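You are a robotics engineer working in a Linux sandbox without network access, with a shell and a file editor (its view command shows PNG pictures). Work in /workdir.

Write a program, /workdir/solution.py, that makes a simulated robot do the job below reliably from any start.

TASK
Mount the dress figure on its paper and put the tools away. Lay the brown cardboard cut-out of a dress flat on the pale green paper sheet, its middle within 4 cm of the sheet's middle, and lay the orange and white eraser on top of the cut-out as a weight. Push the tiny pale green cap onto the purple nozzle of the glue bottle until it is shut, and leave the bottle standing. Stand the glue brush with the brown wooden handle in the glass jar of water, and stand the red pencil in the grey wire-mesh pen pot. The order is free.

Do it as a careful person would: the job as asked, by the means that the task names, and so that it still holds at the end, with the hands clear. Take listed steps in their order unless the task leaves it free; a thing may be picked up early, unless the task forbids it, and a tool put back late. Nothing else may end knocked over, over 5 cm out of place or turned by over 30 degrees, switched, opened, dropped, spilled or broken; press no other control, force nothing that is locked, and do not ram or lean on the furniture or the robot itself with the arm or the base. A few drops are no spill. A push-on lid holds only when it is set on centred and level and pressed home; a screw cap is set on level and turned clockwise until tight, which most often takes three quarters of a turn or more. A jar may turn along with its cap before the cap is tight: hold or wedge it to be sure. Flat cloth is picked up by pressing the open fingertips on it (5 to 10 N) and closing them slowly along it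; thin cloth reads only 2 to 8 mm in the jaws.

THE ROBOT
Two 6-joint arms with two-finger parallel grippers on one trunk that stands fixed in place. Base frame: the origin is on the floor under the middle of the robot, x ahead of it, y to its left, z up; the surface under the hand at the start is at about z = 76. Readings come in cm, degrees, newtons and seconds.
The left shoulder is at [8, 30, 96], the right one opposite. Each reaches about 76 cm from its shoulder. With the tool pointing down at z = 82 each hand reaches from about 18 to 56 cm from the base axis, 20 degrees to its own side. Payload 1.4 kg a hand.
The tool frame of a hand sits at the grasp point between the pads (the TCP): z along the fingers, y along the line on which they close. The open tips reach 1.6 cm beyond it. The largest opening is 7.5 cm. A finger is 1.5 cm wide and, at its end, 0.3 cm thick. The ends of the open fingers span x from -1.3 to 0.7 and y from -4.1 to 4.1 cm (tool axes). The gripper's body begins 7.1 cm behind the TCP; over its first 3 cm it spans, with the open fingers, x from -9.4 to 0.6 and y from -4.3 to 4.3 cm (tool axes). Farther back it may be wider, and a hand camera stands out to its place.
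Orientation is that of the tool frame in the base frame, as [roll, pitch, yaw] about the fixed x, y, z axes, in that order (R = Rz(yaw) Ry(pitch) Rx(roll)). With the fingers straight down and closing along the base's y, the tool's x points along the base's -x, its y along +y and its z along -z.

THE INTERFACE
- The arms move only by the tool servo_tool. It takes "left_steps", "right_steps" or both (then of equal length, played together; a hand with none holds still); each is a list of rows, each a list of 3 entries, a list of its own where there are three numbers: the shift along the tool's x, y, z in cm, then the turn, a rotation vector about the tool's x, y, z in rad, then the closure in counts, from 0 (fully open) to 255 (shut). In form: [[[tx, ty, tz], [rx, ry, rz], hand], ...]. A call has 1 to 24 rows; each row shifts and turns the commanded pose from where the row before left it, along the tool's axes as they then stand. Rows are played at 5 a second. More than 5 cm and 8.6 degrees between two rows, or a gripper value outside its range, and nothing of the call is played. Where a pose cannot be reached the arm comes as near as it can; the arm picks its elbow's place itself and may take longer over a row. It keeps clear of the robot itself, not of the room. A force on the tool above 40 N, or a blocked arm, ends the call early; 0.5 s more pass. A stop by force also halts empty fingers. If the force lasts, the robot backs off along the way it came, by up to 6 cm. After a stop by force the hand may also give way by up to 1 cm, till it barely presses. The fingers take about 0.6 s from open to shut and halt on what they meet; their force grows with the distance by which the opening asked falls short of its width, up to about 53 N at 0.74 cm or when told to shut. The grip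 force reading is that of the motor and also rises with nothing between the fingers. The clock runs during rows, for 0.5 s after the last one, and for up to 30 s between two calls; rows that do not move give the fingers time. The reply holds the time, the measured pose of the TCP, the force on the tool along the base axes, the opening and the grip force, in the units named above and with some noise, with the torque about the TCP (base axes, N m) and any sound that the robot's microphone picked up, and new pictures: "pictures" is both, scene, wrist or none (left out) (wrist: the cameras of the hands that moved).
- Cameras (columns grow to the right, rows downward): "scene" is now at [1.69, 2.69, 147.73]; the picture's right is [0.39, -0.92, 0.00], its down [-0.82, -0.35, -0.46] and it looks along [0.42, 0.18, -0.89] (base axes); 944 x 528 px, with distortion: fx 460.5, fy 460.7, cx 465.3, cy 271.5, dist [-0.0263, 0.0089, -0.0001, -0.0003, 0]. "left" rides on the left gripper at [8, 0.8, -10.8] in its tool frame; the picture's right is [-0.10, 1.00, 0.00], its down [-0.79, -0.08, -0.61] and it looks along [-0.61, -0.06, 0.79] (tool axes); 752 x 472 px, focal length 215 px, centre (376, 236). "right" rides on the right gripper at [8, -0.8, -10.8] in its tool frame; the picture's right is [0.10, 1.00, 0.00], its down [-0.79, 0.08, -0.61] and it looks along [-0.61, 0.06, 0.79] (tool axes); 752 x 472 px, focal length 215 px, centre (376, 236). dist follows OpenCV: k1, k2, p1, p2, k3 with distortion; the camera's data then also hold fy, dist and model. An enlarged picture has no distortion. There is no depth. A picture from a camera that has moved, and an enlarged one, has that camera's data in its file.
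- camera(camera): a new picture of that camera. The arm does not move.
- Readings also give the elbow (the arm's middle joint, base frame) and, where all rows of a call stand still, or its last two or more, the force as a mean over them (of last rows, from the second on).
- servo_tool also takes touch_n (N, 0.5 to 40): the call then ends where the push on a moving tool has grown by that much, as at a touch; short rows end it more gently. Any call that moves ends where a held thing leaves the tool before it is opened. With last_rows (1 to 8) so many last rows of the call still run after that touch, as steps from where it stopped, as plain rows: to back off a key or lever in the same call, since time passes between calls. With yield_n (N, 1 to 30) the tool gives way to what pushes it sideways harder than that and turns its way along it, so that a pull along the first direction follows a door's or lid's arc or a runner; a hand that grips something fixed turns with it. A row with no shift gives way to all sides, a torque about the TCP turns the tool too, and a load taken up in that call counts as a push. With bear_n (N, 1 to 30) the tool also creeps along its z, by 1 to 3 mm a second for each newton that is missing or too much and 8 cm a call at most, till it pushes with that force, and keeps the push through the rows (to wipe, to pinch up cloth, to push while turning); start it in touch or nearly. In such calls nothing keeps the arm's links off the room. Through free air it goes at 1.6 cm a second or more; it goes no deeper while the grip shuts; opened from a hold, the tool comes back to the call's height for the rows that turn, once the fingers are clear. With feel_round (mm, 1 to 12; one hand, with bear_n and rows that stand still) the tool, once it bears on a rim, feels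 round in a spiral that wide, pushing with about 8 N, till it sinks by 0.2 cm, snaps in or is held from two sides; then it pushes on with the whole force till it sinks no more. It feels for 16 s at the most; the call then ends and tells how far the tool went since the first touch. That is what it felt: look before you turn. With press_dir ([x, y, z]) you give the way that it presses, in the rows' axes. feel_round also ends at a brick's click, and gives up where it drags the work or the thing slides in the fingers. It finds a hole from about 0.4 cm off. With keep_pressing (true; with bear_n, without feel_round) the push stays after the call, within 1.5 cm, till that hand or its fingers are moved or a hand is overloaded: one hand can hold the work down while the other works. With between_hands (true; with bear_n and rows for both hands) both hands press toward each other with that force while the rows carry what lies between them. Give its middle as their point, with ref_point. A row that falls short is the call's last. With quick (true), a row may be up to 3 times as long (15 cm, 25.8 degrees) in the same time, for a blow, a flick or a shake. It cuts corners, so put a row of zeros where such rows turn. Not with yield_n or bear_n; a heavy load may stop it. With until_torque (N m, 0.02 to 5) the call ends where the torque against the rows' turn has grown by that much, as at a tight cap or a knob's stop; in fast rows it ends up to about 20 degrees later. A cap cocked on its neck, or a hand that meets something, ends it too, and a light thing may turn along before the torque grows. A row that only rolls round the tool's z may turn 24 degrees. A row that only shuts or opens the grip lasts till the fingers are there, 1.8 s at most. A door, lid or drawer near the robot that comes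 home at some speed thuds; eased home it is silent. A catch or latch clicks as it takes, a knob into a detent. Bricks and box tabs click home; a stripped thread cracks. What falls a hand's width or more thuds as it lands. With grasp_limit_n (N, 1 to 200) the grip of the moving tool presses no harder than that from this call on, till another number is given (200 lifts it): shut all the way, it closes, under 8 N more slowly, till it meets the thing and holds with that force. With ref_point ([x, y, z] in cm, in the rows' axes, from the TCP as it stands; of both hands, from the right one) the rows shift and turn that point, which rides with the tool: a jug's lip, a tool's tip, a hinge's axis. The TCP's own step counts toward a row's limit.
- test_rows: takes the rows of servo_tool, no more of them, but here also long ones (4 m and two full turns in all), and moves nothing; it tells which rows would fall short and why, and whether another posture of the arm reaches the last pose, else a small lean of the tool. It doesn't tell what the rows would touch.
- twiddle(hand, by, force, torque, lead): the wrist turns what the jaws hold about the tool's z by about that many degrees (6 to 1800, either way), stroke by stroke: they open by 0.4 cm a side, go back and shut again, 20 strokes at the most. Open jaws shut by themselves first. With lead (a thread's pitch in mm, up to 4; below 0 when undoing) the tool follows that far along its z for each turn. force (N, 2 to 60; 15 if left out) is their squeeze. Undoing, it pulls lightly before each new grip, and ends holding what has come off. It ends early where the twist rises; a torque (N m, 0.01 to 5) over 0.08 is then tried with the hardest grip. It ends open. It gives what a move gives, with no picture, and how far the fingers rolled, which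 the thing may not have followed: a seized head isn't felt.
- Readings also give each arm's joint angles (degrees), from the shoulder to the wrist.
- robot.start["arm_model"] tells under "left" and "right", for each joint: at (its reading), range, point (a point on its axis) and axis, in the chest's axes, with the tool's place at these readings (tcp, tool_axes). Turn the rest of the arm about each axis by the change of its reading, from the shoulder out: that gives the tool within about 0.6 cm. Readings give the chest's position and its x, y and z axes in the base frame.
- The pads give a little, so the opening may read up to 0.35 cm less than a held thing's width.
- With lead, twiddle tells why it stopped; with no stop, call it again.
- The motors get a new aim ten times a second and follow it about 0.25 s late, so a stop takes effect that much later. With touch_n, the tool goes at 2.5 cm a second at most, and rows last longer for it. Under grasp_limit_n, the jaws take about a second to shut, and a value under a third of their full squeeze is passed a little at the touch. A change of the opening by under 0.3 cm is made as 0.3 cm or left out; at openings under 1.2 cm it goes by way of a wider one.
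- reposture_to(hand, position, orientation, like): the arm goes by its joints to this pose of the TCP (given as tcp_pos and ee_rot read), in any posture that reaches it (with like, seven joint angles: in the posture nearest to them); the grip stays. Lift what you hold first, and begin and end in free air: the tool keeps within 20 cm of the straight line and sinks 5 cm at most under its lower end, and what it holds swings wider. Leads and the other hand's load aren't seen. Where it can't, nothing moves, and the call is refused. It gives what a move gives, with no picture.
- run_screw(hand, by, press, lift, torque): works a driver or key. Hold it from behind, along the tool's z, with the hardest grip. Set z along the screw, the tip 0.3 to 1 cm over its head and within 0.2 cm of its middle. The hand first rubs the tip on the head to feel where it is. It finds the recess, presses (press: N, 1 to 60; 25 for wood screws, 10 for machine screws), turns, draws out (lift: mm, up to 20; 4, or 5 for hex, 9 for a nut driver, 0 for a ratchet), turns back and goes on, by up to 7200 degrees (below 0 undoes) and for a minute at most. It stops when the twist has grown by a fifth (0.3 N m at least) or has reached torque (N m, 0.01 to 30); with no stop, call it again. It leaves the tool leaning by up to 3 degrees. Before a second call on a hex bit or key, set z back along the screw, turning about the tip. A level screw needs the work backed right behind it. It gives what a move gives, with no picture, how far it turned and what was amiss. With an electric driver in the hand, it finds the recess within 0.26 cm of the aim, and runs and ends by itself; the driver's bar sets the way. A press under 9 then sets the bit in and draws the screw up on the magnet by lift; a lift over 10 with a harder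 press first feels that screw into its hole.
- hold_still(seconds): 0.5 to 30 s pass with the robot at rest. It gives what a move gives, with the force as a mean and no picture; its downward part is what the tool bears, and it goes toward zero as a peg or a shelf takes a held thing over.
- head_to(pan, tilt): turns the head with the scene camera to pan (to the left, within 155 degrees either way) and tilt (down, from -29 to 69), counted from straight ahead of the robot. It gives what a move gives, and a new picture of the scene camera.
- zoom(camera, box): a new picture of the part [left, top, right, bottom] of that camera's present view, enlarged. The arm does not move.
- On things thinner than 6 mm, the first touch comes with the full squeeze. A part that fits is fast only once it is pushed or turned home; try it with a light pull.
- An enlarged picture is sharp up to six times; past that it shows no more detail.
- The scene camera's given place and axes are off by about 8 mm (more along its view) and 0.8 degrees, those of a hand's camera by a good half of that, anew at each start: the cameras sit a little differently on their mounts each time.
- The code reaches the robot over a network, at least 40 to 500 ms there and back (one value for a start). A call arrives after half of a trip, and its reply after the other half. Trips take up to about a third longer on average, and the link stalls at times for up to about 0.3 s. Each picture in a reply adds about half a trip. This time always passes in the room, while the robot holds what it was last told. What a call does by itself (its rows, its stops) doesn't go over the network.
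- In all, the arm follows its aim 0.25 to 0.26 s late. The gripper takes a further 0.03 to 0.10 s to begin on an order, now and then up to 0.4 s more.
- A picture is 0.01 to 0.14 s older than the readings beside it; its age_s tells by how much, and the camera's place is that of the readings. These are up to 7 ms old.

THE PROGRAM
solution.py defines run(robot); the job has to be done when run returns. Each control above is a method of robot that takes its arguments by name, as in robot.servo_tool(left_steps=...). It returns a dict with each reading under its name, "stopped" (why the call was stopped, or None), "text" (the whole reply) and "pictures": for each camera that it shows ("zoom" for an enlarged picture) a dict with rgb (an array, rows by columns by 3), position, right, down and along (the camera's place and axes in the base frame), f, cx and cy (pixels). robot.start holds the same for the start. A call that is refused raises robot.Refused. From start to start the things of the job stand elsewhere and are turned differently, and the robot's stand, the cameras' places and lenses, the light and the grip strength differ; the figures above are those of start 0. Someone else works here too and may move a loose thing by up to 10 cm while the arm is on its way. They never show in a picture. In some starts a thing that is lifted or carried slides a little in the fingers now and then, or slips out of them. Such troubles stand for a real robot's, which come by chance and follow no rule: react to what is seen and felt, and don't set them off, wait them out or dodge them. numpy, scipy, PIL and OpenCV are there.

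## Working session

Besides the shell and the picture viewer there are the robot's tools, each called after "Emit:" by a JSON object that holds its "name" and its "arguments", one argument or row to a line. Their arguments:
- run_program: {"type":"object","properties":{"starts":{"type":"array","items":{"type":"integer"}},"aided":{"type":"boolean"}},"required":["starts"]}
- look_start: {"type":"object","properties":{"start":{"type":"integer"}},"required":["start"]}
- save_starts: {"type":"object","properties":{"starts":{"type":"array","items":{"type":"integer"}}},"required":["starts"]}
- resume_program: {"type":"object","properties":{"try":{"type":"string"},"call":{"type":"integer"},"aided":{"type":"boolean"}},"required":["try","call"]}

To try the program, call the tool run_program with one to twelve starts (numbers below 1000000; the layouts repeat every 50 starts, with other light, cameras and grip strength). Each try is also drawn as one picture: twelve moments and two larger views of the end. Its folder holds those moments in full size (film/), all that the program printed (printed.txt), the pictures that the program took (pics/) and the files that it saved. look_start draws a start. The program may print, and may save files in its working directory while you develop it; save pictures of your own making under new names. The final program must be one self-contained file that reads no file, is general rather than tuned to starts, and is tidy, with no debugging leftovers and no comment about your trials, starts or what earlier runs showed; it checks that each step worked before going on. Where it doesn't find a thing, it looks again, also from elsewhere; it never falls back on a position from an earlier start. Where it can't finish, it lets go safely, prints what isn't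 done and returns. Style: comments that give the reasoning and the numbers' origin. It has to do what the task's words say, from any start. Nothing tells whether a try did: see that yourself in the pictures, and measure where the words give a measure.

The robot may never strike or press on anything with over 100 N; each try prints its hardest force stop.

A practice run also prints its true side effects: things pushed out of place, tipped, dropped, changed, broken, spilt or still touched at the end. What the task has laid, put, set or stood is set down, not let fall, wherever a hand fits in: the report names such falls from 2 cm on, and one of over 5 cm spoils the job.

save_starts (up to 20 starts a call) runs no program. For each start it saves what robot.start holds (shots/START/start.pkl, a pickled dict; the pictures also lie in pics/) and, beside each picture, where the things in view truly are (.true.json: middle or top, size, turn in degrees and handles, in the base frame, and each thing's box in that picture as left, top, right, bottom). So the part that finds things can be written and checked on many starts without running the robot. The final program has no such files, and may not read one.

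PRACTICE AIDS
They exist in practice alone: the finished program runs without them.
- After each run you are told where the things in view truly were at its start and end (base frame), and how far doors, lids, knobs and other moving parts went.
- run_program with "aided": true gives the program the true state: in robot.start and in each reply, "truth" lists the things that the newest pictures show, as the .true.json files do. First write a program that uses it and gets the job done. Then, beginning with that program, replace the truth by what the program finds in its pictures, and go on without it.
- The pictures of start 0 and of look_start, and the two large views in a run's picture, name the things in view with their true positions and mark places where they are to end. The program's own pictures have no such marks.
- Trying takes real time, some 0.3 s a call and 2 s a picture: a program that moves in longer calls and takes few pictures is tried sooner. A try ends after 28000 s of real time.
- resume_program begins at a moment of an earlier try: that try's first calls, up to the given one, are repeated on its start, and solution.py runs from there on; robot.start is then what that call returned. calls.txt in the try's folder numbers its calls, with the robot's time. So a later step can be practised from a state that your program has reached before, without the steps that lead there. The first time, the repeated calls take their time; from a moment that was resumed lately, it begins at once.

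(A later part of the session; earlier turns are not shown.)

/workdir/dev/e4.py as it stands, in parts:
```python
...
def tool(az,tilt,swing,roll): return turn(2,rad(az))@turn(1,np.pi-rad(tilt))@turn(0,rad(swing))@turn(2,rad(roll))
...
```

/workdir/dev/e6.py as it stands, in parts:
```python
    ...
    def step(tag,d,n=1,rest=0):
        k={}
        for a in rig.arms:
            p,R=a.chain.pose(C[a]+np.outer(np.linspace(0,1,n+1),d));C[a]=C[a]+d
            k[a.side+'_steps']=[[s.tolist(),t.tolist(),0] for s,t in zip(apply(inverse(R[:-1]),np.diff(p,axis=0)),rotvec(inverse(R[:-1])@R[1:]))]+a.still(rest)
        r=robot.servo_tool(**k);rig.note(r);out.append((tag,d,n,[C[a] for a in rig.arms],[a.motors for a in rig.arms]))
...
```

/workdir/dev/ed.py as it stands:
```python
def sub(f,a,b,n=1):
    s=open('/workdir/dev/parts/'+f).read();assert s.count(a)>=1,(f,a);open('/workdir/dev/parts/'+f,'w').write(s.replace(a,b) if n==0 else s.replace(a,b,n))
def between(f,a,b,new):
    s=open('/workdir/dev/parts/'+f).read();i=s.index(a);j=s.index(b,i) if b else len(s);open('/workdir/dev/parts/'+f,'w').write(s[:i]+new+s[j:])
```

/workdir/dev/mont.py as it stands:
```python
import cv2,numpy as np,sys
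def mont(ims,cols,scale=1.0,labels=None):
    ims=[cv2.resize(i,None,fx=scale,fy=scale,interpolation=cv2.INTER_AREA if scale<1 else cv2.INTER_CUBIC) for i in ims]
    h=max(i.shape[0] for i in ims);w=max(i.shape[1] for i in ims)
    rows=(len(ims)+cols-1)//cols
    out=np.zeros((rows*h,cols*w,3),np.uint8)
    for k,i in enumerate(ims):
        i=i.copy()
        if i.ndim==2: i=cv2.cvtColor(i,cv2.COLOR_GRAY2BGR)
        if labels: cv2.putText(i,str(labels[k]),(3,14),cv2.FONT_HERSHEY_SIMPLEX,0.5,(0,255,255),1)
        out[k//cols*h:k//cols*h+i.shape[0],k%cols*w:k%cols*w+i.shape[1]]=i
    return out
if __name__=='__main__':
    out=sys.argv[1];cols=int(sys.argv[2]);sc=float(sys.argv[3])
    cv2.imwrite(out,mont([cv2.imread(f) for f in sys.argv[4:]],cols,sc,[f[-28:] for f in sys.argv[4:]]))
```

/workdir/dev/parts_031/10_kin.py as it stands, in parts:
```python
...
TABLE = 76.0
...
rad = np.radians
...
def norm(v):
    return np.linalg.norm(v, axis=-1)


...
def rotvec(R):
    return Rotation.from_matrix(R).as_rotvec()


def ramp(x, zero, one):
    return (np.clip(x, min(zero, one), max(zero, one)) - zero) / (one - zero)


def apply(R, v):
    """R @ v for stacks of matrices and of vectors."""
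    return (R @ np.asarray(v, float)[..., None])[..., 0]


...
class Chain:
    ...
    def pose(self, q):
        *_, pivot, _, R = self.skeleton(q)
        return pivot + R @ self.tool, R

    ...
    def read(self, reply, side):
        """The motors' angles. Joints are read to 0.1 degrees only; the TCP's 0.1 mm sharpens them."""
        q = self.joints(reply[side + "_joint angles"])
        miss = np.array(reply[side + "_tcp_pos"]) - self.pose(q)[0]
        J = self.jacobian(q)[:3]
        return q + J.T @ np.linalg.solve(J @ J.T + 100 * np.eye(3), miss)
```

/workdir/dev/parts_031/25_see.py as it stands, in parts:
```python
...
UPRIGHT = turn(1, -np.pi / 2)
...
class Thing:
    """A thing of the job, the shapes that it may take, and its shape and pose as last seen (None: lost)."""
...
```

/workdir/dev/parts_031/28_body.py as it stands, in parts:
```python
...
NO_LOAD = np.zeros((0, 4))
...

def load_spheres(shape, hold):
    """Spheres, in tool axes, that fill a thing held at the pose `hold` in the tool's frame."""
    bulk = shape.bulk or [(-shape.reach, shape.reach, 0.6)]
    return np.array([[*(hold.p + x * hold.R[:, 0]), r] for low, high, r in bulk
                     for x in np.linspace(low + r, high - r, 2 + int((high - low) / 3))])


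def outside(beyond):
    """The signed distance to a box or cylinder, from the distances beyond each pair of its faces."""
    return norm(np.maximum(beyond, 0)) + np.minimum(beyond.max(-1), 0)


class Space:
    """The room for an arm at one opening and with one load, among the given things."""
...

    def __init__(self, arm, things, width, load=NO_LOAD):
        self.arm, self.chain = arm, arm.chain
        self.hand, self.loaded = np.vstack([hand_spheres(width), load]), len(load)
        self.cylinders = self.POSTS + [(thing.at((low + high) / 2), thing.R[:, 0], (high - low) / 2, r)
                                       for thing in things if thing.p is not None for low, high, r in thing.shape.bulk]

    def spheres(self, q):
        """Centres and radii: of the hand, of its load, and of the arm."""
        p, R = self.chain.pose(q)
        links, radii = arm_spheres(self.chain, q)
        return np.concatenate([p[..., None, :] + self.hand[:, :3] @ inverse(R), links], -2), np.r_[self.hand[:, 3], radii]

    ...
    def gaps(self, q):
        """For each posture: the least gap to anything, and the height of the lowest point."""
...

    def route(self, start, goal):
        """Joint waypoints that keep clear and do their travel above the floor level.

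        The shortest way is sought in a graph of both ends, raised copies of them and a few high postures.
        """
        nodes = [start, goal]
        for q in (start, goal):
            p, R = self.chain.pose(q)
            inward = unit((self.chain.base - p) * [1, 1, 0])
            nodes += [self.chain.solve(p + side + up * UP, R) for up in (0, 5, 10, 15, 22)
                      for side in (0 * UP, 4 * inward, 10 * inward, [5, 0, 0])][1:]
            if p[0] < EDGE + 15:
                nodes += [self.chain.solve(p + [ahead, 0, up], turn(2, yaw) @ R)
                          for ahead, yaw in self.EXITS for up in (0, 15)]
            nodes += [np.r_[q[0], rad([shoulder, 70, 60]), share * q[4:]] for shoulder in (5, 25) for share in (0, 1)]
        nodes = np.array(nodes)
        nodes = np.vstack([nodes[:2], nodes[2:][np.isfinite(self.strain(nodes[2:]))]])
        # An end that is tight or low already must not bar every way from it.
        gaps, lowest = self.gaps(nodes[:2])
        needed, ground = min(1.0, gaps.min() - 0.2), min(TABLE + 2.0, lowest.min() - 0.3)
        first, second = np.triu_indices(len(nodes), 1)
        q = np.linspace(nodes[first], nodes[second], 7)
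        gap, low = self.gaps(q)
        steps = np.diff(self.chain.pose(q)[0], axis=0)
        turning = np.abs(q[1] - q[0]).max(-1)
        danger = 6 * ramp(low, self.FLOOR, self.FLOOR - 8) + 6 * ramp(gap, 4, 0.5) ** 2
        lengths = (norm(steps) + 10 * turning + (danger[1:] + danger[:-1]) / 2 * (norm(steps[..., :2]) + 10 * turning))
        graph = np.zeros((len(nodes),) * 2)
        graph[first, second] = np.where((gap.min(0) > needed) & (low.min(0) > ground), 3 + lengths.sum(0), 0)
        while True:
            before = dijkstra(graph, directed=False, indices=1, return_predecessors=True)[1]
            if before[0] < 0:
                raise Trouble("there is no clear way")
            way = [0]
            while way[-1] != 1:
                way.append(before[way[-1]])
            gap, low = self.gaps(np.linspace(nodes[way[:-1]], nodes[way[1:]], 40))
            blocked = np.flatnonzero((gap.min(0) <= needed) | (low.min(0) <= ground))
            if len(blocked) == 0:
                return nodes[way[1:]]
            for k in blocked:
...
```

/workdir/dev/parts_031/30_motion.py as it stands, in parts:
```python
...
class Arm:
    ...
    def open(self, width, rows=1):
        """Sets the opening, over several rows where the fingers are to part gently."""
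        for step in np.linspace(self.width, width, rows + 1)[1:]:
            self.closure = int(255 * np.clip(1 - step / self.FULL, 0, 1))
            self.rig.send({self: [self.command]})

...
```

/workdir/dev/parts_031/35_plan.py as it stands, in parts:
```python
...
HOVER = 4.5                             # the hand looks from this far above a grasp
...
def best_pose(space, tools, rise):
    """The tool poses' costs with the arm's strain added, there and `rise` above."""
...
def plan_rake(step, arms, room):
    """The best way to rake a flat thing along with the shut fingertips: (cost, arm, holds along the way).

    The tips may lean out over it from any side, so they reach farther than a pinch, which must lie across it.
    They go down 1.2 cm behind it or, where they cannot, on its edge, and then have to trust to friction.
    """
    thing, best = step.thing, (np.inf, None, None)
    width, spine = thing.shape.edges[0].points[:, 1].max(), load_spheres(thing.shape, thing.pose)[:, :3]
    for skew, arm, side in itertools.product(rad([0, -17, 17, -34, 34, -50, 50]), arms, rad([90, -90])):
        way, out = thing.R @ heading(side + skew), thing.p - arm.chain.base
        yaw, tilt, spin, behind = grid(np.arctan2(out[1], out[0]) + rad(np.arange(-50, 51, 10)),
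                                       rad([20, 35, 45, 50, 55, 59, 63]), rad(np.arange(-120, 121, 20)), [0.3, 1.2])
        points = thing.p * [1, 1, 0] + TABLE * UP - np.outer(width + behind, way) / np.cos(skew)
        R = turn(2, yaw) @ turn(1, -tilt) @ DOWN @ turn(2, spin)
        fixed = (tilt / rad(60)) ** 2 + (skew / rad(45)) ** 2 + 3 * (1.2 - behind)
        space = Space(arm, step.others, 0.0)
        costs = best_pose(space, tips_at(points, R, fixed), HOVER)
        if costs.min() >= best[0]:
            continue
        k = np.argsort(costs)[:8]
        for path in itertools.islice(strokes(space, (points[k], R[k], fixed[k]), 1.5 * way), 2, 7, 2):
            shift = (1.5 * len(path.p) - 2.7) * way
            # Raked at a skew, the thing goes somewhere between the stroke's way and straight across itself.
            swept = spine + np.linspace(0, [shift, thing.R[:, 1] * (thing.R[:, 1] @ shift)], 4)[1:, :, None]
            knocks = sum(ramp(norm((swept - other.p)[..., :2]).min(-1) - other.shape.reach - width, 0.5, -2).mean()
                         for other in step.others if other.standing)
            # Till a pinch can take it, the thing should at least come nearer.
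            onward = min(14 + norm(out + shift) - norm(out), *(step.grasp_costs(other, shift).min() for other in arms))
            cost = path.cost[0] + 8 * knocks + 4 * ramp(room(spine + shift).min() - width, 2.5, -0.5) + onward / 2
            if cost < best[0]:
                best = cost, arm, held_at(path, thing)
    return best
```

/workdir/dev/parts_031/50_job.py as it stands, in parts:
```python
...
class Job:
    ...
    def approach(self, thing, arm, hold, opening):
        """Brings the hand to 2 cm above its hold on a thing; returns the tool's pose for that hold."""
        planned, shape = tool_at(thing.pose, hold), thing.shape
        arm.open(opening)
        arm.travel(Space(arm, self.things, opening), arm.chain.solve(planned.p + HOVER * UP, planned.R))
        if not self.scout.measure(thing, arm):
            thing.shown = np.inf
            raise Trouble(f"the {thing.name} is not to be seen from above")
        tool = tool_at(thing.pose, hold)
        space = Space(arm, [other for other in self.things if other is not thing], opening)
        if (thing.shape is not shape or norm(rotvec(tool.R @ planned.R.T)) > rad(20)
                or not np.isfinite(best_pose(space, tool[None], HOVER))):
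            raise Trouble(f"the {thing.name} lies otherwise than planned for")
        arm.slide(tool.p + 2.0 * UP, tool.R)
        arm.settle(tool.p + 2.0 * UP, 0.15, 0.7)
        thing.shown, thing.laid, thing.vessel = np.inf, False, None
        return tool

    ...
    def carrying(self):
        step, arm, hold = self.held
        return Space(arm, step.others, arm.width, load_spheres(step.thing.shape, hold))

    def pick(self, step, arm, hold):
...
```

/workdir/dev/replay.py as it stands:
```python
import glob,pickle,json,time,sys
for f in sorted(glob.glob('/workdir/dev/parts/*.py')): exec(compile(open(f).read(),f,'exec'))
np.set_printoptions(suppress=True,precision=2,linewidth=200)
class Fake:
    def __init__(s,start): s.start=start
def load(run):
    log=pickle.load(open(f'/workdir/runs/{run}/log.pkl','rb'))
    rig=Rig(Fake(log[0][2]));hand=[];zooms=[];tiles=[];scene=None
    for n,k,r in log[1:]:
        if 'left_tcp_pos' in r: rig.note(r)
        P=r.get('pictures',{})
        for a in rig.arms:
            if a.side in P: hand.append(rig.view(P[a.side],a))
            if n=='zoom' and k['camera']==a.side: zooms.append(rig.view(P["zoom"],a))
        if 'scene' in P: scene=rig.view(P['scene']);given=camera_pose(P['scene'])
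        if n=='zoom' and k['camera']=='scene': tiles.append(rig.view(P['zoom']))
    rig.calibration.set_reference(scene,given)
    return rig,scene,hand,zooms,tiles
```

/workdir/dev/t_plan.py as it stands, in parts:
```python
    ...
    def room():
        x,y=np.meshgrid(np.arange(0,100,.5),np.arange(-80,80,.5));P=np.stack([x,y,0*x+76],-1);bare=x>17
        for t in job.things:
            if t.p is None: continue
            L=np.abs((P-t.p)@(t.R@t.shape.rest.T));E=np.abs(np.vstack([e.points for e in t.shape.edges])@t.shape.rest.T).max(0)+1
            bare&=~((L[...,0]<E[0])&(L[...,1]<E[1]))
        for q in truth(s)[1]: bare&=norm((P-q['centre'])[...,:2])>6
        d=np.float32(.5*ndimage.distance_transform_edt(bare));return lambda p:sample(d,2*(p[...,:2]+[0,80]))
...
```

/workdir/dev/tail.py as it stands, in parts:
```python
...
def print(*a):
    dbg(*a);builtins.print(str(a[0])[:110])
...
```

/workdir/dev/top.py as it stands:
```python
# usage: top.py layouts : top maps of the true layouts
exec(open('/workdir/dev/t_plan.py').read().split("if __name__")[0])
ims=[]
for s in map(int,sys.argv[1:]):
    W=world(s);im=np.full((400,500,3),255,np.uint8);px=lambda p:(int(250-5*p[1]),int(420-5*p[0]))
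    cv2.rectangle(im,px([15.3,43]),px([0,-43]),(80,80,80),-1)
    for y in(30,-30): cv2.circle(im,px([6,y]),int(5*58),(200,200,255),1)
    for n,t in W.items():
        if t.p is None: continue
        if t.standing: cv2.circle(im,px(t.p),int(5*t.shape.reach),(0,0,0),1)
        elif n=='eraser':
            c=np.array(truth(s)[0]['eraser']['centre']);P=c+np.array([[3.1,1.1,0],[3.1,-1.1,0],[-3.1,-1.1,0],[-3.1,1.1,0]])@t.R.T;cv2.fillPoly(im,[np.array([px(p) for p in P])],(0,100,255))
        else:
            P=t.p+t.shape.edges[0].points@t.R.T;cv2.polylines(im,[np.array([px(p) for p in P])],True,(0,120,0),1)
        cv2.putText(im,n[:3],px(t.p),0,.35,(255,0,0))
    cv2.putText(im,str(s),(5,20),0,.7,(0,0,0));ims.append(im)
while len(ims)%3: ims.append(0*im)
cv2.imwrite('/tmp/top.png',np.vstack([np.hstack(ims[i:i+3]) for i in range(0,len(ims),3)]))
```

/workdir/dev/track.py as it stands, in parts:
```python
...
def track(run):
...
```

```bash
cd /workdir && cat dev/full.py | head -20; python3 dev/track.py 031_start349 108 114 pencil; python3 - <<'E'
import sys
sys.argv=['x']
__name__='m'
exec(open('/workdir/dev/track.py').read())
rig,views,log,out=track('031_start349')
a,m,c,r,n=out[113]
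things=[Thing(n) for n in('bottle',)]
things[0].p=np.array([39.4,5.8,76]);things[0].R=UPRIGHT
sp=Space(a,things,3.2);q=m+a.offset
pts,rr=sp.spheres(q)
g=outside(np.abs(pts-sp.PLATE[0])-sp.PLATE[1])-rr
k=np.argsort(g)[:4];print('plate',g[k],pts[k],k,len(sp.hand))
print(sp.gaps(q));p,R=a.chain.pose(q)
for s in(-1,1): print(p+R@[0,s*1.75,1.6])
print(pts[len(sp.hand)-1],pts[len(sp.hand):])
E
```

```text
exec(open('/workdir/dev/t_plan.py').read().split("if __name__")[0])
from mont import mont
import os
def full(run):
    """calibrated rig + list of (index, kind, view, arm motors, truth dict)"""
    run=glob.glob(f'/workdir/runs/{run}*')[0];log=pickle.load(open(run+'/log.pkl','rb'))
    rig=Rig(Fake(log[0][2]));hand=[];out=[];cal=False
    for i,(n,k,r) in enumerate(log[1:],1):
        if 'left_tcp_pos' in r: rig.note(r)
        P=r.get('pictures',{});T={t['name']:t for t in r.get('truth',[])}
        for c,pic in P.items():
            cam=k['camera'] if c=='zoom' else c;arm={a.side:a for a in rig.arms}.get(cam)
            v=rig.view(pic,arm,out[-1][2].white if c=="zoom" else None)
            if not cal and arm: hand.append(v)
            if not cal and not arm:
                rig.calibration.set_reference(v,camera_pose(pic));rig.calibration.fit(hand);cal=True
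            out.append((i,('z' if c=='zoom' else '')+cam,v,[a.motors for a in rig.arms],T))
    return rig,out,log
def overlay(v,shape,p,R,im=None,col=(0,255,255)):
    im=v.rgb[...,::-1].copy() if im is None else im
108 r 20 [  64   50   70   66  -12 -107] lead [-0.10  0.70 -0.34 -0.40 -0.09 -0.09] p [ 25.42  11.49  82.26] [-1.7, -4.0, 0.0] [28.1, 10.6, 76.4] 
110 r 5 [  65   50   75   60  -12 -106] lead [ 0.20  1.29 -0.79  0.39  0.33  0.18] p [ 24.48  11.35  79.69] [1.5, -0.2, 1.0] [28.1, 10.6, 76.4] 
111 r 3 [  65   50   75   59  -12 -106] lead [ 0.19  0.02 -0.64  0.34  0.42  0.12] p [ 24.67  11.42  79.44] [1.8, 4.8, -0.1] [28.1, 10.6, 76.4] 
112 r 7 [  65   51   75   59  -12 -106] lead [ 0.19  3.12  0.14 -2.11  0.62  0.19] p [ 24.44  11.43  79.08] [0.2, -3.1, 8.1] [28.1, 10.6, 76.4] 
113 r 4 [  65   51   75   59  -13 -106] lead [ 0.20  1.29  0.66 -0.09  0.30  0.10] p [ 24.39  11.39  79.08] [1.3, -0.2, 4.6] [28.1, 10.6, 76.4] 
114 r 4 [  65   51   76   59  -12 -106] lead [ 0.21  0.89 -0.19 -0.04 -0.01  0.19] p [ 24.25  10.81  78.44] [-0.4, 0.1, 1.1] [28.0, 10.3, 76.4] 
plate [-0.03  1.08  1.25  1.6 ] [[16.47 10.32 85.78]
 [17.    9.98 87.81]
 [17.75 15.77 85.83]
 [17.68 12.9  87.83]] [31 43 30 42] 49
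(np.float64(-0.02918163748567859), np.float64(77.41675232919567))
[24.5  13.18 77.52]
[23.7   9.77 77.5 ]
[34.97  8.83 89.12] [[ 25.23  16.11  96.1 ]
 [ 26.44  18.85  96.02]
 [ 23.2   11.54  96.24]
 [ 23.29  11.73 103.64]
 [ 21.39   7.43 105.48]
 [ 19.49   3.14 107.32]
 [ 17.59  -1.15 109.17]
 [ 15.69  -5.45 111.01]
 [ 13.79  -9.74 112.86]
 [ 11.73 -14.41 108.67]]
```

```bash
cd /workdir && cat dev/t_plan.py
```

```text
exec(open('/workdir/dev/replay.py').read())
sys.path.insert(0,'/workdir/dev');from lay import truth
NAME={'sheet':'green paper sheet','cut-out':'cardboard dress cut-out','eraser':'eraser','pencil':'pencil','brush':'glue brush','cap':'glue bottle cap','bottle':'glue bottle','jar':'brush water jar','pot':'pen pot'}
def world(s,W=None):
    T=truth(s)[0];W=W or {n:Thing(n) for n in NAME}
    for n in NAME:
        t=T.get(NAME[n]);w=W[n]
        if t is None: continue
        y=rad(t.get('yaw',0)+(90 if n=='cut-out' else 0));c=np.array(t['centre'],float)
        if n=='sheet':
            C=np.array(t['corners']);c=C.mean(0);e=max([C[1]-C[0],C[2]-C[1]],key=norm);y=np.arctan2(e[1],e[0])
        w.p=np.r_[(c+heading(np.array(y))*{'eraser':-1.15,'pencil':.4}.get(n,0))[:2],76+w.shape.level];w.R=turn(2,y)@w.shape.rest
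    return W
if __name__=='__main__':
  for s in ([int(a) for a in sys.argv[1:]] or range(50)):
    job=Job(Fake(pickle.load(open(f'/workdir/shots/{s}/start.pkl','rb'))));W=world(s,{t.name:t for t in job.things});o=[];t0=time.time()
    def room():
        x,y=np.meshgrid(np.arange(0,100,.5),np.arange(-80,80,.5));P=np.stack([x,y,0*x+76],-1);bare=x>17
        for t in job.things:
            if t.p is None: continue
            L=np.abs((P-t.p)@(t.R@t.shape.rest.T));E=np.abs(np.vstack([e.points for e in t.shape.edges])@t.shape.rest.T).max(0)+1
            bare&=~((L[...,0]<E[0])&(L[...,1]<E[1]))
        for q in truth(s)[1]: bare&=norm((P-q['centre'])[...,:2])>6
        d=np.float32(.5*ndimage.distance_transform_edt(bare));return lambda p:sample(d,2*(p[...,:2]+[0,80]))
    job.scout.room=room
    def drag(t,arm,holds):
        P=tool_at(t.pose,holds);tip=P.p+1.6*P.R[:,:,2];sh=(tip[-1]-tip[0])*[1,1,0];sh-=1.2*unit(sh);Q=arm.chain.solve(P.p,P.R)
        o.append(f'RAKE {t.name} b{norm((tip[0]-t.p)[:2]):.1f} {arm.side[0]} {sh[:2].round()} t{np.degrees(np.arccos(-P.R[0,2,2])):.0f}>{np.degrees(np.arccos(-P.R[-1,2,2])):.0f} e{np.degrees(Q[0,2]):.0f} g{Space(arm,[x for x in job.things if x is not t],0).gaps(Q)[0].min():.1f}');t.p=t.p+sh
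    def pick(step,arm,hold): job.held=step,arm,hold
    def put(step):
        _,arm,hold=job.held;tool=step.release(arm,hold);c=step.plan([arm])[0];t=step.thing
        if c>3 or isinstance(step,SetAside) or len(sys.argv)>1: o.append(f"{type(step).__name__[:5]} {t.name} {arm.side[0]} {c:.1f} t{np.degrees(np.arccos(-tool_at(t.pose,hold).R[2,2])):.0f}>{np.degrees(np.arccos(-tool.R[2,2])):.0f}")
        if isinstance(step,StandIn):
            sp=job.carrying();Q=arm.chain.solve(tool.p+step.rise*UP,tool.R);ob=sp.obscurity(Q,hold)
            if ob>Scout.DIM:
                arm.travel=lambda sp_,q,*a:o.append(f'vis {t.name} {ob:.2f}>{sp.obscurity(q,hold):.2f} {np.degrees(q-Q).round()}');job.scout.make_way(sp,Q,lambda q:sp.obscurity(q,hold))
        try:
            sp=job.carrying();g=tool_at(t.pose,hold);Q0=arm.chain.solve(g.p+np.outer([HOVER,1.5],UP),g.R);G=sp.gaps(Q0)[0];q0=Q0[int(G[0]<min(.8,G[1]-.3))];way=sp.route(q0,arm.chain.solve(tool.p+step.rise*UP,tool.R));W_=np.vstack([q0,way]);G,L=sp.gaps(np.linspace(W_[:-1],W_[1:],30))
            if G.min()<.9 or (len(sys.argv)>1 and t.shape.flat): o.append(f'at{(tool.p+tool.R@hold.p)[:2].round(1)} gap{G.min():.1f} low{L.min():.1f} via {arm.chain.pose(way)[0].round().tolist()}')
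        except Trouble: o.append(f'NOWAY {t.name} {tool.p} {tool.R[:,2]} {(tool.R@hold.R)[:,0]} {sp.gaps(arm.chain.solve(tool.p+np.outer([0,4,8,11],[1,0,0])+step.rise*UP,tool.R))}')
        t.p,t.R=tool.p+tool.R@hold.p,tool.R@hold.R;t.laid=True
        if isinstance(step,CapBottle): t.fast=True;t.p=None
    job.rake,job.pick,job.put=drag,pick,put
    for st in job.steps:
        for k in range(4):
            if not st.ready() or st.done(): break
            try: job.work(st)
            except Trouble as e: o.append(f'NONE {st.thing.name}');break
        if not st.done(): o.append('undone '+st.thing.name)
    if o: print(s,' | '.join(o),f'{time.time()-t0:.0f}s',flush=True)
```

```bash
cd /workdir && python3 - <<'E'
s=open('dev/t_plan.py').read()
s=s.replace("            if G.min()<.9 or","            if t.shape.flat and step.target:\n                P_,R_=arm.chain.pose(np.linspace(W_[:-1],W_[1:],30));C_=P_+apply(R_,hold.p);goal=tool.p+tool.R@hold.p;hz=(C_[...,2]-goal[2])[norm((C_-goal)[...,:2])<5].max();STAT.append((s,t.name,hz,G.min(),L.min()))\n            if G.min()<.9 or")
s=s.replace("if __name__=='__main__':\n","STAT=[]\nif __name__=='__main__':\n")
s+="  for n in('cut-out','eraser'):\n    A=np.array([x[2:] for x in STAT if x[1]==n]);print(n,len(A),'high',np.mean(A[:,0]>5),'gap',np.sort(A[:,1])[:8],'low',np.sort(A[:,2])[:8])\n"
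open('dev/t_plan.py','w').write(s)
E
time python3 dev/t_plan.py > /tmp/plan_before.txt; cut -c1-200 /tmp/plan_before.txt
```

```text
0 RAKE eraser b3.2 l [-7.  6.] t55>42 e36 g0.0 8s
1 Weigh eraser l 3.2 t14>14 | at[ 28.1 -11.9] gap0.8 low79.9 via [[43.0, 3.0, 102.0], [27.0, -8.0, 92.0], [28.0, -12.0, 82.0]] | at[38.4  6.5] gap0.7 low80.5 via [[33.0, 10.0, 88.0], [33.0, 10.0, 93.0
3 SetAs brush l 1.8 t20>20 5s
4 SetAs brush l 2.4 t20>20 6s
5 SetAs pencil l 0.4 t10>10 6s
6 RAKE eraser b2.8 r [-6. -7.] t35>35 e44 g2.6 | vis brush 1.00>0.20 [ 16.   4.  -6.   2. -22.  -2.] 8s
7 at[ 29.  -11.9] gap0.8 low79.4 via [[43.0, -19.0, 97.0], [32.0, -12.0, 92.0], [32.0, -12.0, 82.0]] | RAKE eraser b4.1 r [-3. -6.] t35>29 e48 g1.5 11s
8 RAKE cut-out b5.0 r [-8.  5.] t20>20 e49 g3.2 | Weigh eraser r 3.4 t41>41 10s
10 Stand brush l 3.9 t20>61 3s
15 at[ 28.1 -11.9] gap0.7 low80.0 via [[50.0, -8.0, 103.0], [28.0, -12.0, 92.0], [28.0, -12.0, 82.0]] | SetAs brush l 0.5 t0>0 5s
16 SetAs brush l 3.1 t20>20 5s
18 RAKE eraser b2.3 r [ 5. -4.] t45>43 e50 g2.1 | Weigh eraser r 5.3 t41>41 | SetAs brush l 0.3 t0>0 16s
19 RAKE eraser b2.3 r [-9. -3.] t55>43 e36 g1.5 | Weigh eraser r 3.8 t41>41 5s
22 Weigh eraser r 4.4 t41>41 3s
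23 SetAs pencil l 0.4 t10>10 6s
27 SetAs cut-out r 3.1 t0>0 | SetAs brush l 0.3 t0>0 15s
28 Weigh eraser r 4.6 t31>31 | at[ 33.1 -11.9] gap0.8 low79.9 via [[55.0, -9.0, 98.0], [33.0, -13.0, 93.0], [33.0, -13.0, 83.0]] | vis brush 0.60>0.00 [-13.   3. -18.  30.   9.   7.] 10s
29 SetAs cut-out r 6.5 t0>0 | Mount cut-out r 5.8 t10>10 | at[ 14.7 -21.8] gap0.9 low77.5 via [[51.0, -19.0, 92.0], [25.0, -20.0, 95.0], [25.0, -20.0, 80.0], [20.0, -20.0, 80.0]] | Weigh eraser r 5.5 
30 CapBo cap l 6.3 t30>30 | SetAs brush l 0.4 t10>10 11s
33 RAKE eraser b2.2 r [ 2. -9.] t55>46 e55 g0.5 7s
34 RAKE eraser b2.6 r [-9. -2.] t45>45 e41 g2.5 | Stand pencil l 3.1 t10>82 | at[68.  -1.2] gap-0.1 low80.5 via [[48.0, 17.0, 100.0], [65.0, 0.0, 107.0], [68.0, -1.0, 102.0]] 6s
35 Stand brush l 4.0 t20>92 4s
38 RAKE eraser b2.7 r [-7. -6.] t59>51 e45 g0.9 | vis brush 1.17>0.20 [-22.  -2.   1.  22. -15.   9.] 6s
39 Stand brush l 4.4 t20>54 3s
42 RAKE eraser b2.9 r [-7. -5.] t63>47 e31 g0.5 | Weigh eraser r 4.0 t41>41 6s
44 vis brush 1.00>0.40 [-18.   2.   4.  14. -20.  -0.] 3s
46 CapBo cap l 6.3 t30>30 7s
47 Stand brush l 3.7 t10>82 3s
48 Weigh eraser r 4.6 t22>22 | at[ 28.1 -11.9] gap0.5 low80.0 via [[52.0, -8.0, 98.0], [29.0, -12.0, 93.0], [29.0, -12.0, 83.0]] | SetAs pencil l 0.6 t10>10 13s
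49 Weigh eraser r 3.1 t41>41 2s
cut-out 50 high 0.96 gap [0.79 0.89 1.   1.93 2.13 2.13 2.14 2.26] low [77.51 77.51 79.45 79.45 79.45 79.45 79.45 79.45]
eraser 50 high 0.98 gap [0.42 0.54 0.7  0.75 0.85 0.99 1.21 1.52] low [77.17 77.45 79.95 79.95 79.95 79.95 79.95 79.95]
real	4m38.817s
user	4m34.013s
sys	0m4.062s
```

```bash
cd /workdir && python3 - <<'E'
exec(open('dev/ed.py').read())
between('28_body.py','def load_spheres','def outside','''def load_spheres(shape, hold):
    """Spheres that fill a thing at the pose `hold`, or else that line its outline."""
    spheres = [(x, 0, 0, r) for low, high, r in shape.bulk for x in np.linspace(low + r, high - r, 2 + int((high - low) / 3))]
    spheres = np.array(spheres or [(*point, 0.4) for point in shape.edges[0].points[::3]])
    return np.column_stack([hold.p + spheres[:, :3] @ hold.R.T, spheres[:, 3]])


''')
sub('28_body.py','''    def __init__(self, arm, things, width, load=NO_LOAD):
        self.arm, self.chain = arm, arm.chain
''','''    def __init__(self, arm, things, width, load=NO_LOAD, floor=FLOOR):
        self.arm, self.chain, self.floor = arm, arm.chain, floor
''')
sub('28_body.py','ramp(low, self.FLOOR, self.FLOOR - 8)','ramp(low, self.floor, (self.floor + TABLE) / 2)')
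sub('50_job.py','''        step, arm, hold = self.held
        return Space(arm, step.others, arm.width, load_spheres(step.thing.shape, hold))
''','''        """The room for the loaded arm. A flat thing need not go up at all, so it stays low where the way is free."""
        step, arm, hold = self.held
        floor = TABLE + 3 if step.thing.shape.flat else Space.FLOOR
        return Space(arm, step.others, arm.width, load_spheres(step.thing.shape, hold), floor)
''')
sub('35_plan.py','''    width, spine = thing.shape.edges[0].points[:, 1].max(), load_spheres(thing.shape, thing.pose)[:, :3]
''','''    width, body = thing.shape.edges[0].points[:, 1].max(), load_spheres(thing.shape, thing.pose)
''')
sub('35_plan.py','swept = spine + np','swept = body[:, :3] + np')
sub('35_plan.py','''ramp(norm((swept - other.p)[..., :2]).min(-1) - other.shape.reach - width, 0.5, -2)''','''ramp((norm((swept - other.p)[..., :2]) - body[:, 3]).min(-1) - other.shape.reach, 0.5, -2)''')
sub('35_plan.py','''            cost = path.cost[0] + 8 * knocks + 4 * ramp(room(spine + shift).min() - width, 2.5, -0.5) + onward / 2
''','''            cramped = ramp((room(body[:, :3] + shift) - body[:, 3]).min(), 2.5, -0.5)
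            cost = path.cost[0] + 8 * knocks + 4 * cramped + onward / 2
''')
sub('50_job.py','''        if (thing.shape is not shape or norm(rotvec(tool.R @ planned.R.T)) > rad(20)
                or not np.isfinite(best_pose(space, tool[None], HOVER))):
''','''        if (thing.shape is not shape or norm(rotvec(tool.R @ planned.R.T)) > rad(20)
                or not best_pose(space, tool[None], HOVER) < best_pose(space, planned[None], HOVER) + 2):
''')
E
(python3 dev/t_plan.py $(seq 0 24) > /tmp/a.txt & python3 dev/t_plan.py $(seq 25 49) > /tmp/b.txt; wait); tail -qn2 /tmp/a.txt /tmp/b.txt; cat /tmp/a.txt /tmp/b.txt | grep -E "RAKE cut|NOWAY|NONE|undone|^2[79] |^8 " | cut -c1-700
```

```text
cut-out 25 high 0.12 gap [0.38 2.13 2.13 2.22 2.26 2.33 2.64 2.89] low [79.85 79.85 79.85 79.85 79.85 79.85 79.85 79.85]
eraser 25 high 0.44 gap [0.7  0.8  0.99 1.21 1.25 2.02 2.36 2.64] low [78.9  79.01 79.37 79.63 79.77 79.82 79.87 79.95]
cut-out 24 high 0.041666666666666664 gap [1.   1.93 2.14 2.35 2.7  2.75 2.85 3.06] low [77.91 79.85 79.85 79.85 79.85 79.85 79.85 79.85]
eraser 25 high 0.28 gap [0.33 0.54 0.85 1.66 2.33 2.71 2.93 3.08] low [77.45 77.45 79.   79.07 79.08 79.3  79.39 79.39]
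8 RAKE cut-out b5.0 r [-8.  5.] t20>20 e49 g3.2 | Mount cut-out r 0.2 t0>0 | at[34.  -6.9] gap4.6 low79.9 via [[29.0, -9.0, 82.0]] | Weigh eraser r 3.4 t41>41 | at[33.2 -7.2] gap2.8 low79.0 via [[37.0, -6.0, 87.0], [32.0, -6.0, 82.0]] | CapBo cap l 0.3 t0>0 | Stand pencil l 0.4 t10>62 | Stand brush l 0.3 t10>62 9s
27 SetAs cut-out r 3.1 t0>0 | at[38.  0.] gap2.3 low79.8 via [[33.0, -39.0, 92.0], [39.0, -3.0, 92.0], [39.0, -3.0, 82.0]] | Mount cut-out r 2.6 t10>10 | at[ 16.9 -25.4] gap1.0 low77.9 via [[32.0, 2.0, 92.0], [29.0, -2.0, 97.0], [28.0, -23.0, 95.0], [28.0, -23.0, 80.0], [23.0, -23.0, 80.0]] | Weigh eraser r 2.8 t20>20 | at[ 19.6 -24.4] gap1.7 low77.5 via [[28.0, -43.0, 87.0], [25.0, -24.0, 85.0], [20.0, -24.0, 80.0]] | CapBo cap r 1.1 t0>0 | Stand pencil r 1.3 t20>52 | SetAs brush l 0.3 t0>0 | Stand brush r 0.3 t20>52 14s
29 SetAs cut-out r 7.7 t0>0 | at[ 54. -24.] gap1.3 low77.3 via [[29.0, -45.0, 89.0], [51.0, -27.0, 92.0], [55.0, -27.0, 82.0]] | Mount cut-out r 7.0 t10>10 | NOWAY cut-out [ 20.41 -19.77  77.74] [-0.16 -0.06 -0.98] [-0.94 -0.34 -0.  ] (array([ 0.89, -0.49, -1.31, -1.06]), array([78.2, 78.2, 78.2, 78.2])) | Weigh eraser r 5.5 t20>20 | at[ 17.3 -20.9] gap0.3 low77.4 via [[37.0, -47.0, 92.0], [40.0, -8.0, 114.0], [18.0, -21.0, 80.0]] | CapBo cap r 0.0 t0>0 | Stand pencil r 0.5 t0>72 | Stand brush r 0.5 t30>52 22s
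```

```bash
cd /workdir && python3 - <<'E'
exec(open('dev/ed.py').read())
sub('28_body.py','''    def route(self, start, goal):
        """Joint waypoints that keep clear and do their travel above the floor level.
''','''    def route(self, start, goal, margin=1.0):
        """Joint waypoints that keep clear, if they can by `margin`, and do their travel above the floor level.
''')
sub('28_body.py','min(1.0, gaps.min() - 0.2)','min(margin, gaps.min() - 0.2)')
sub('28_body.py','''            if before[0] < 0:
                raise''','''            if before[0] < 0 and needed > 0.1:
                return self.route(start, goal, 0.1)
            if before[0] < 0:
                raise''')
E
python3 dev/t_plan.py 29 | cut -c1-900; python3 dev/top.py 29 27
```

```text
29 SetAs cut-out r 7.7 t0>0 | at[ 54. -24.] gap1.3 low77.3 via [[29.0, -45.0, 89.0], [51.0, -27.0, 92.0], [55.0, -27.0, 82.0]] | Mount cut-out r 7.0 t10>10 | at[ 14.7 -21.8] gap0.6 low77.9 via [[47.0, -20.0, 92.0], [25.0, -20.0, 95.0], [25.0, -20.0, 80.0], [20.0, -20.0, 80.0]] | Weigh eraser r 5.5 t20>20 | at[ 17.3 -20.9] gap0.3 low77.4 via [[37.0, -47.0, 92.0], [40.0, -8.0, 114.0], [18.0, -21.0, 80.0]] | CapBo cap r 0.0 t0>0 | Stand pencil r 0.5 t0>72 | Stand brush r 0.5 t30>52 22s
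cut-out 1 high 0.0 gap [0.6] low [77.91]
eraser 1 high 0.0 gap [0.33] low [77.45]
```

View /tmp/top.png

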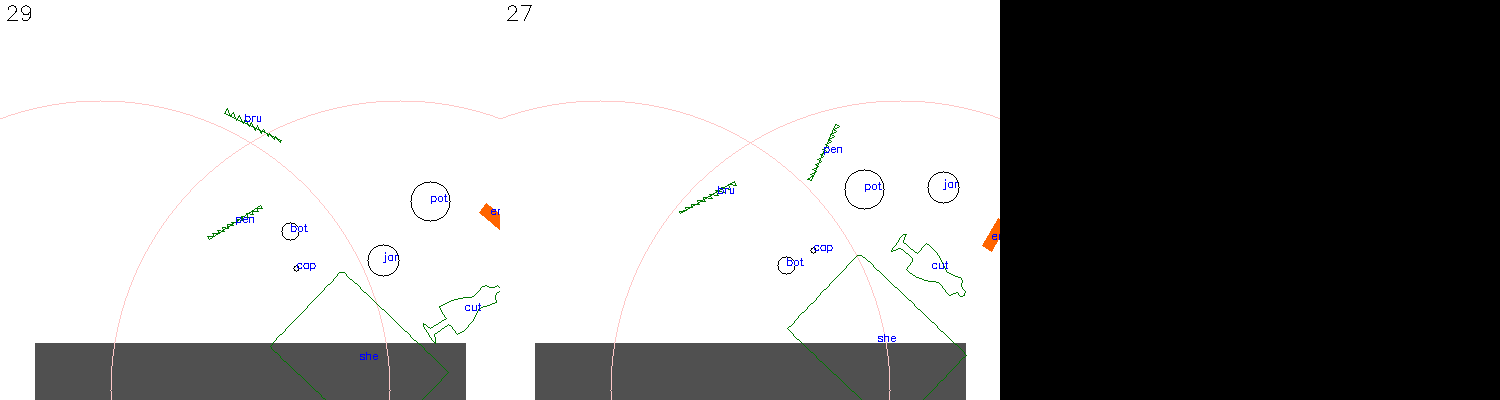

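```bash
cd /workdir && python3 - <<'E'
exec(open('dev/ed.py').read())
between('50_job.py','        """The room for the loaded arm.','        return Space(arm, step.others, arm.width, load','''        """The room for the loaded arm. A flat thing is kept low where the way is known to be free."""
        step, arm, hold = self.held
        known = all(other.p is not None or other.fast for other in step.others)
        floor = TABLE + 3 if step.thing.shape.flat and known else Space.FLOOR
''')
E
sh dev/build.sh
```

```text
(no output)
```

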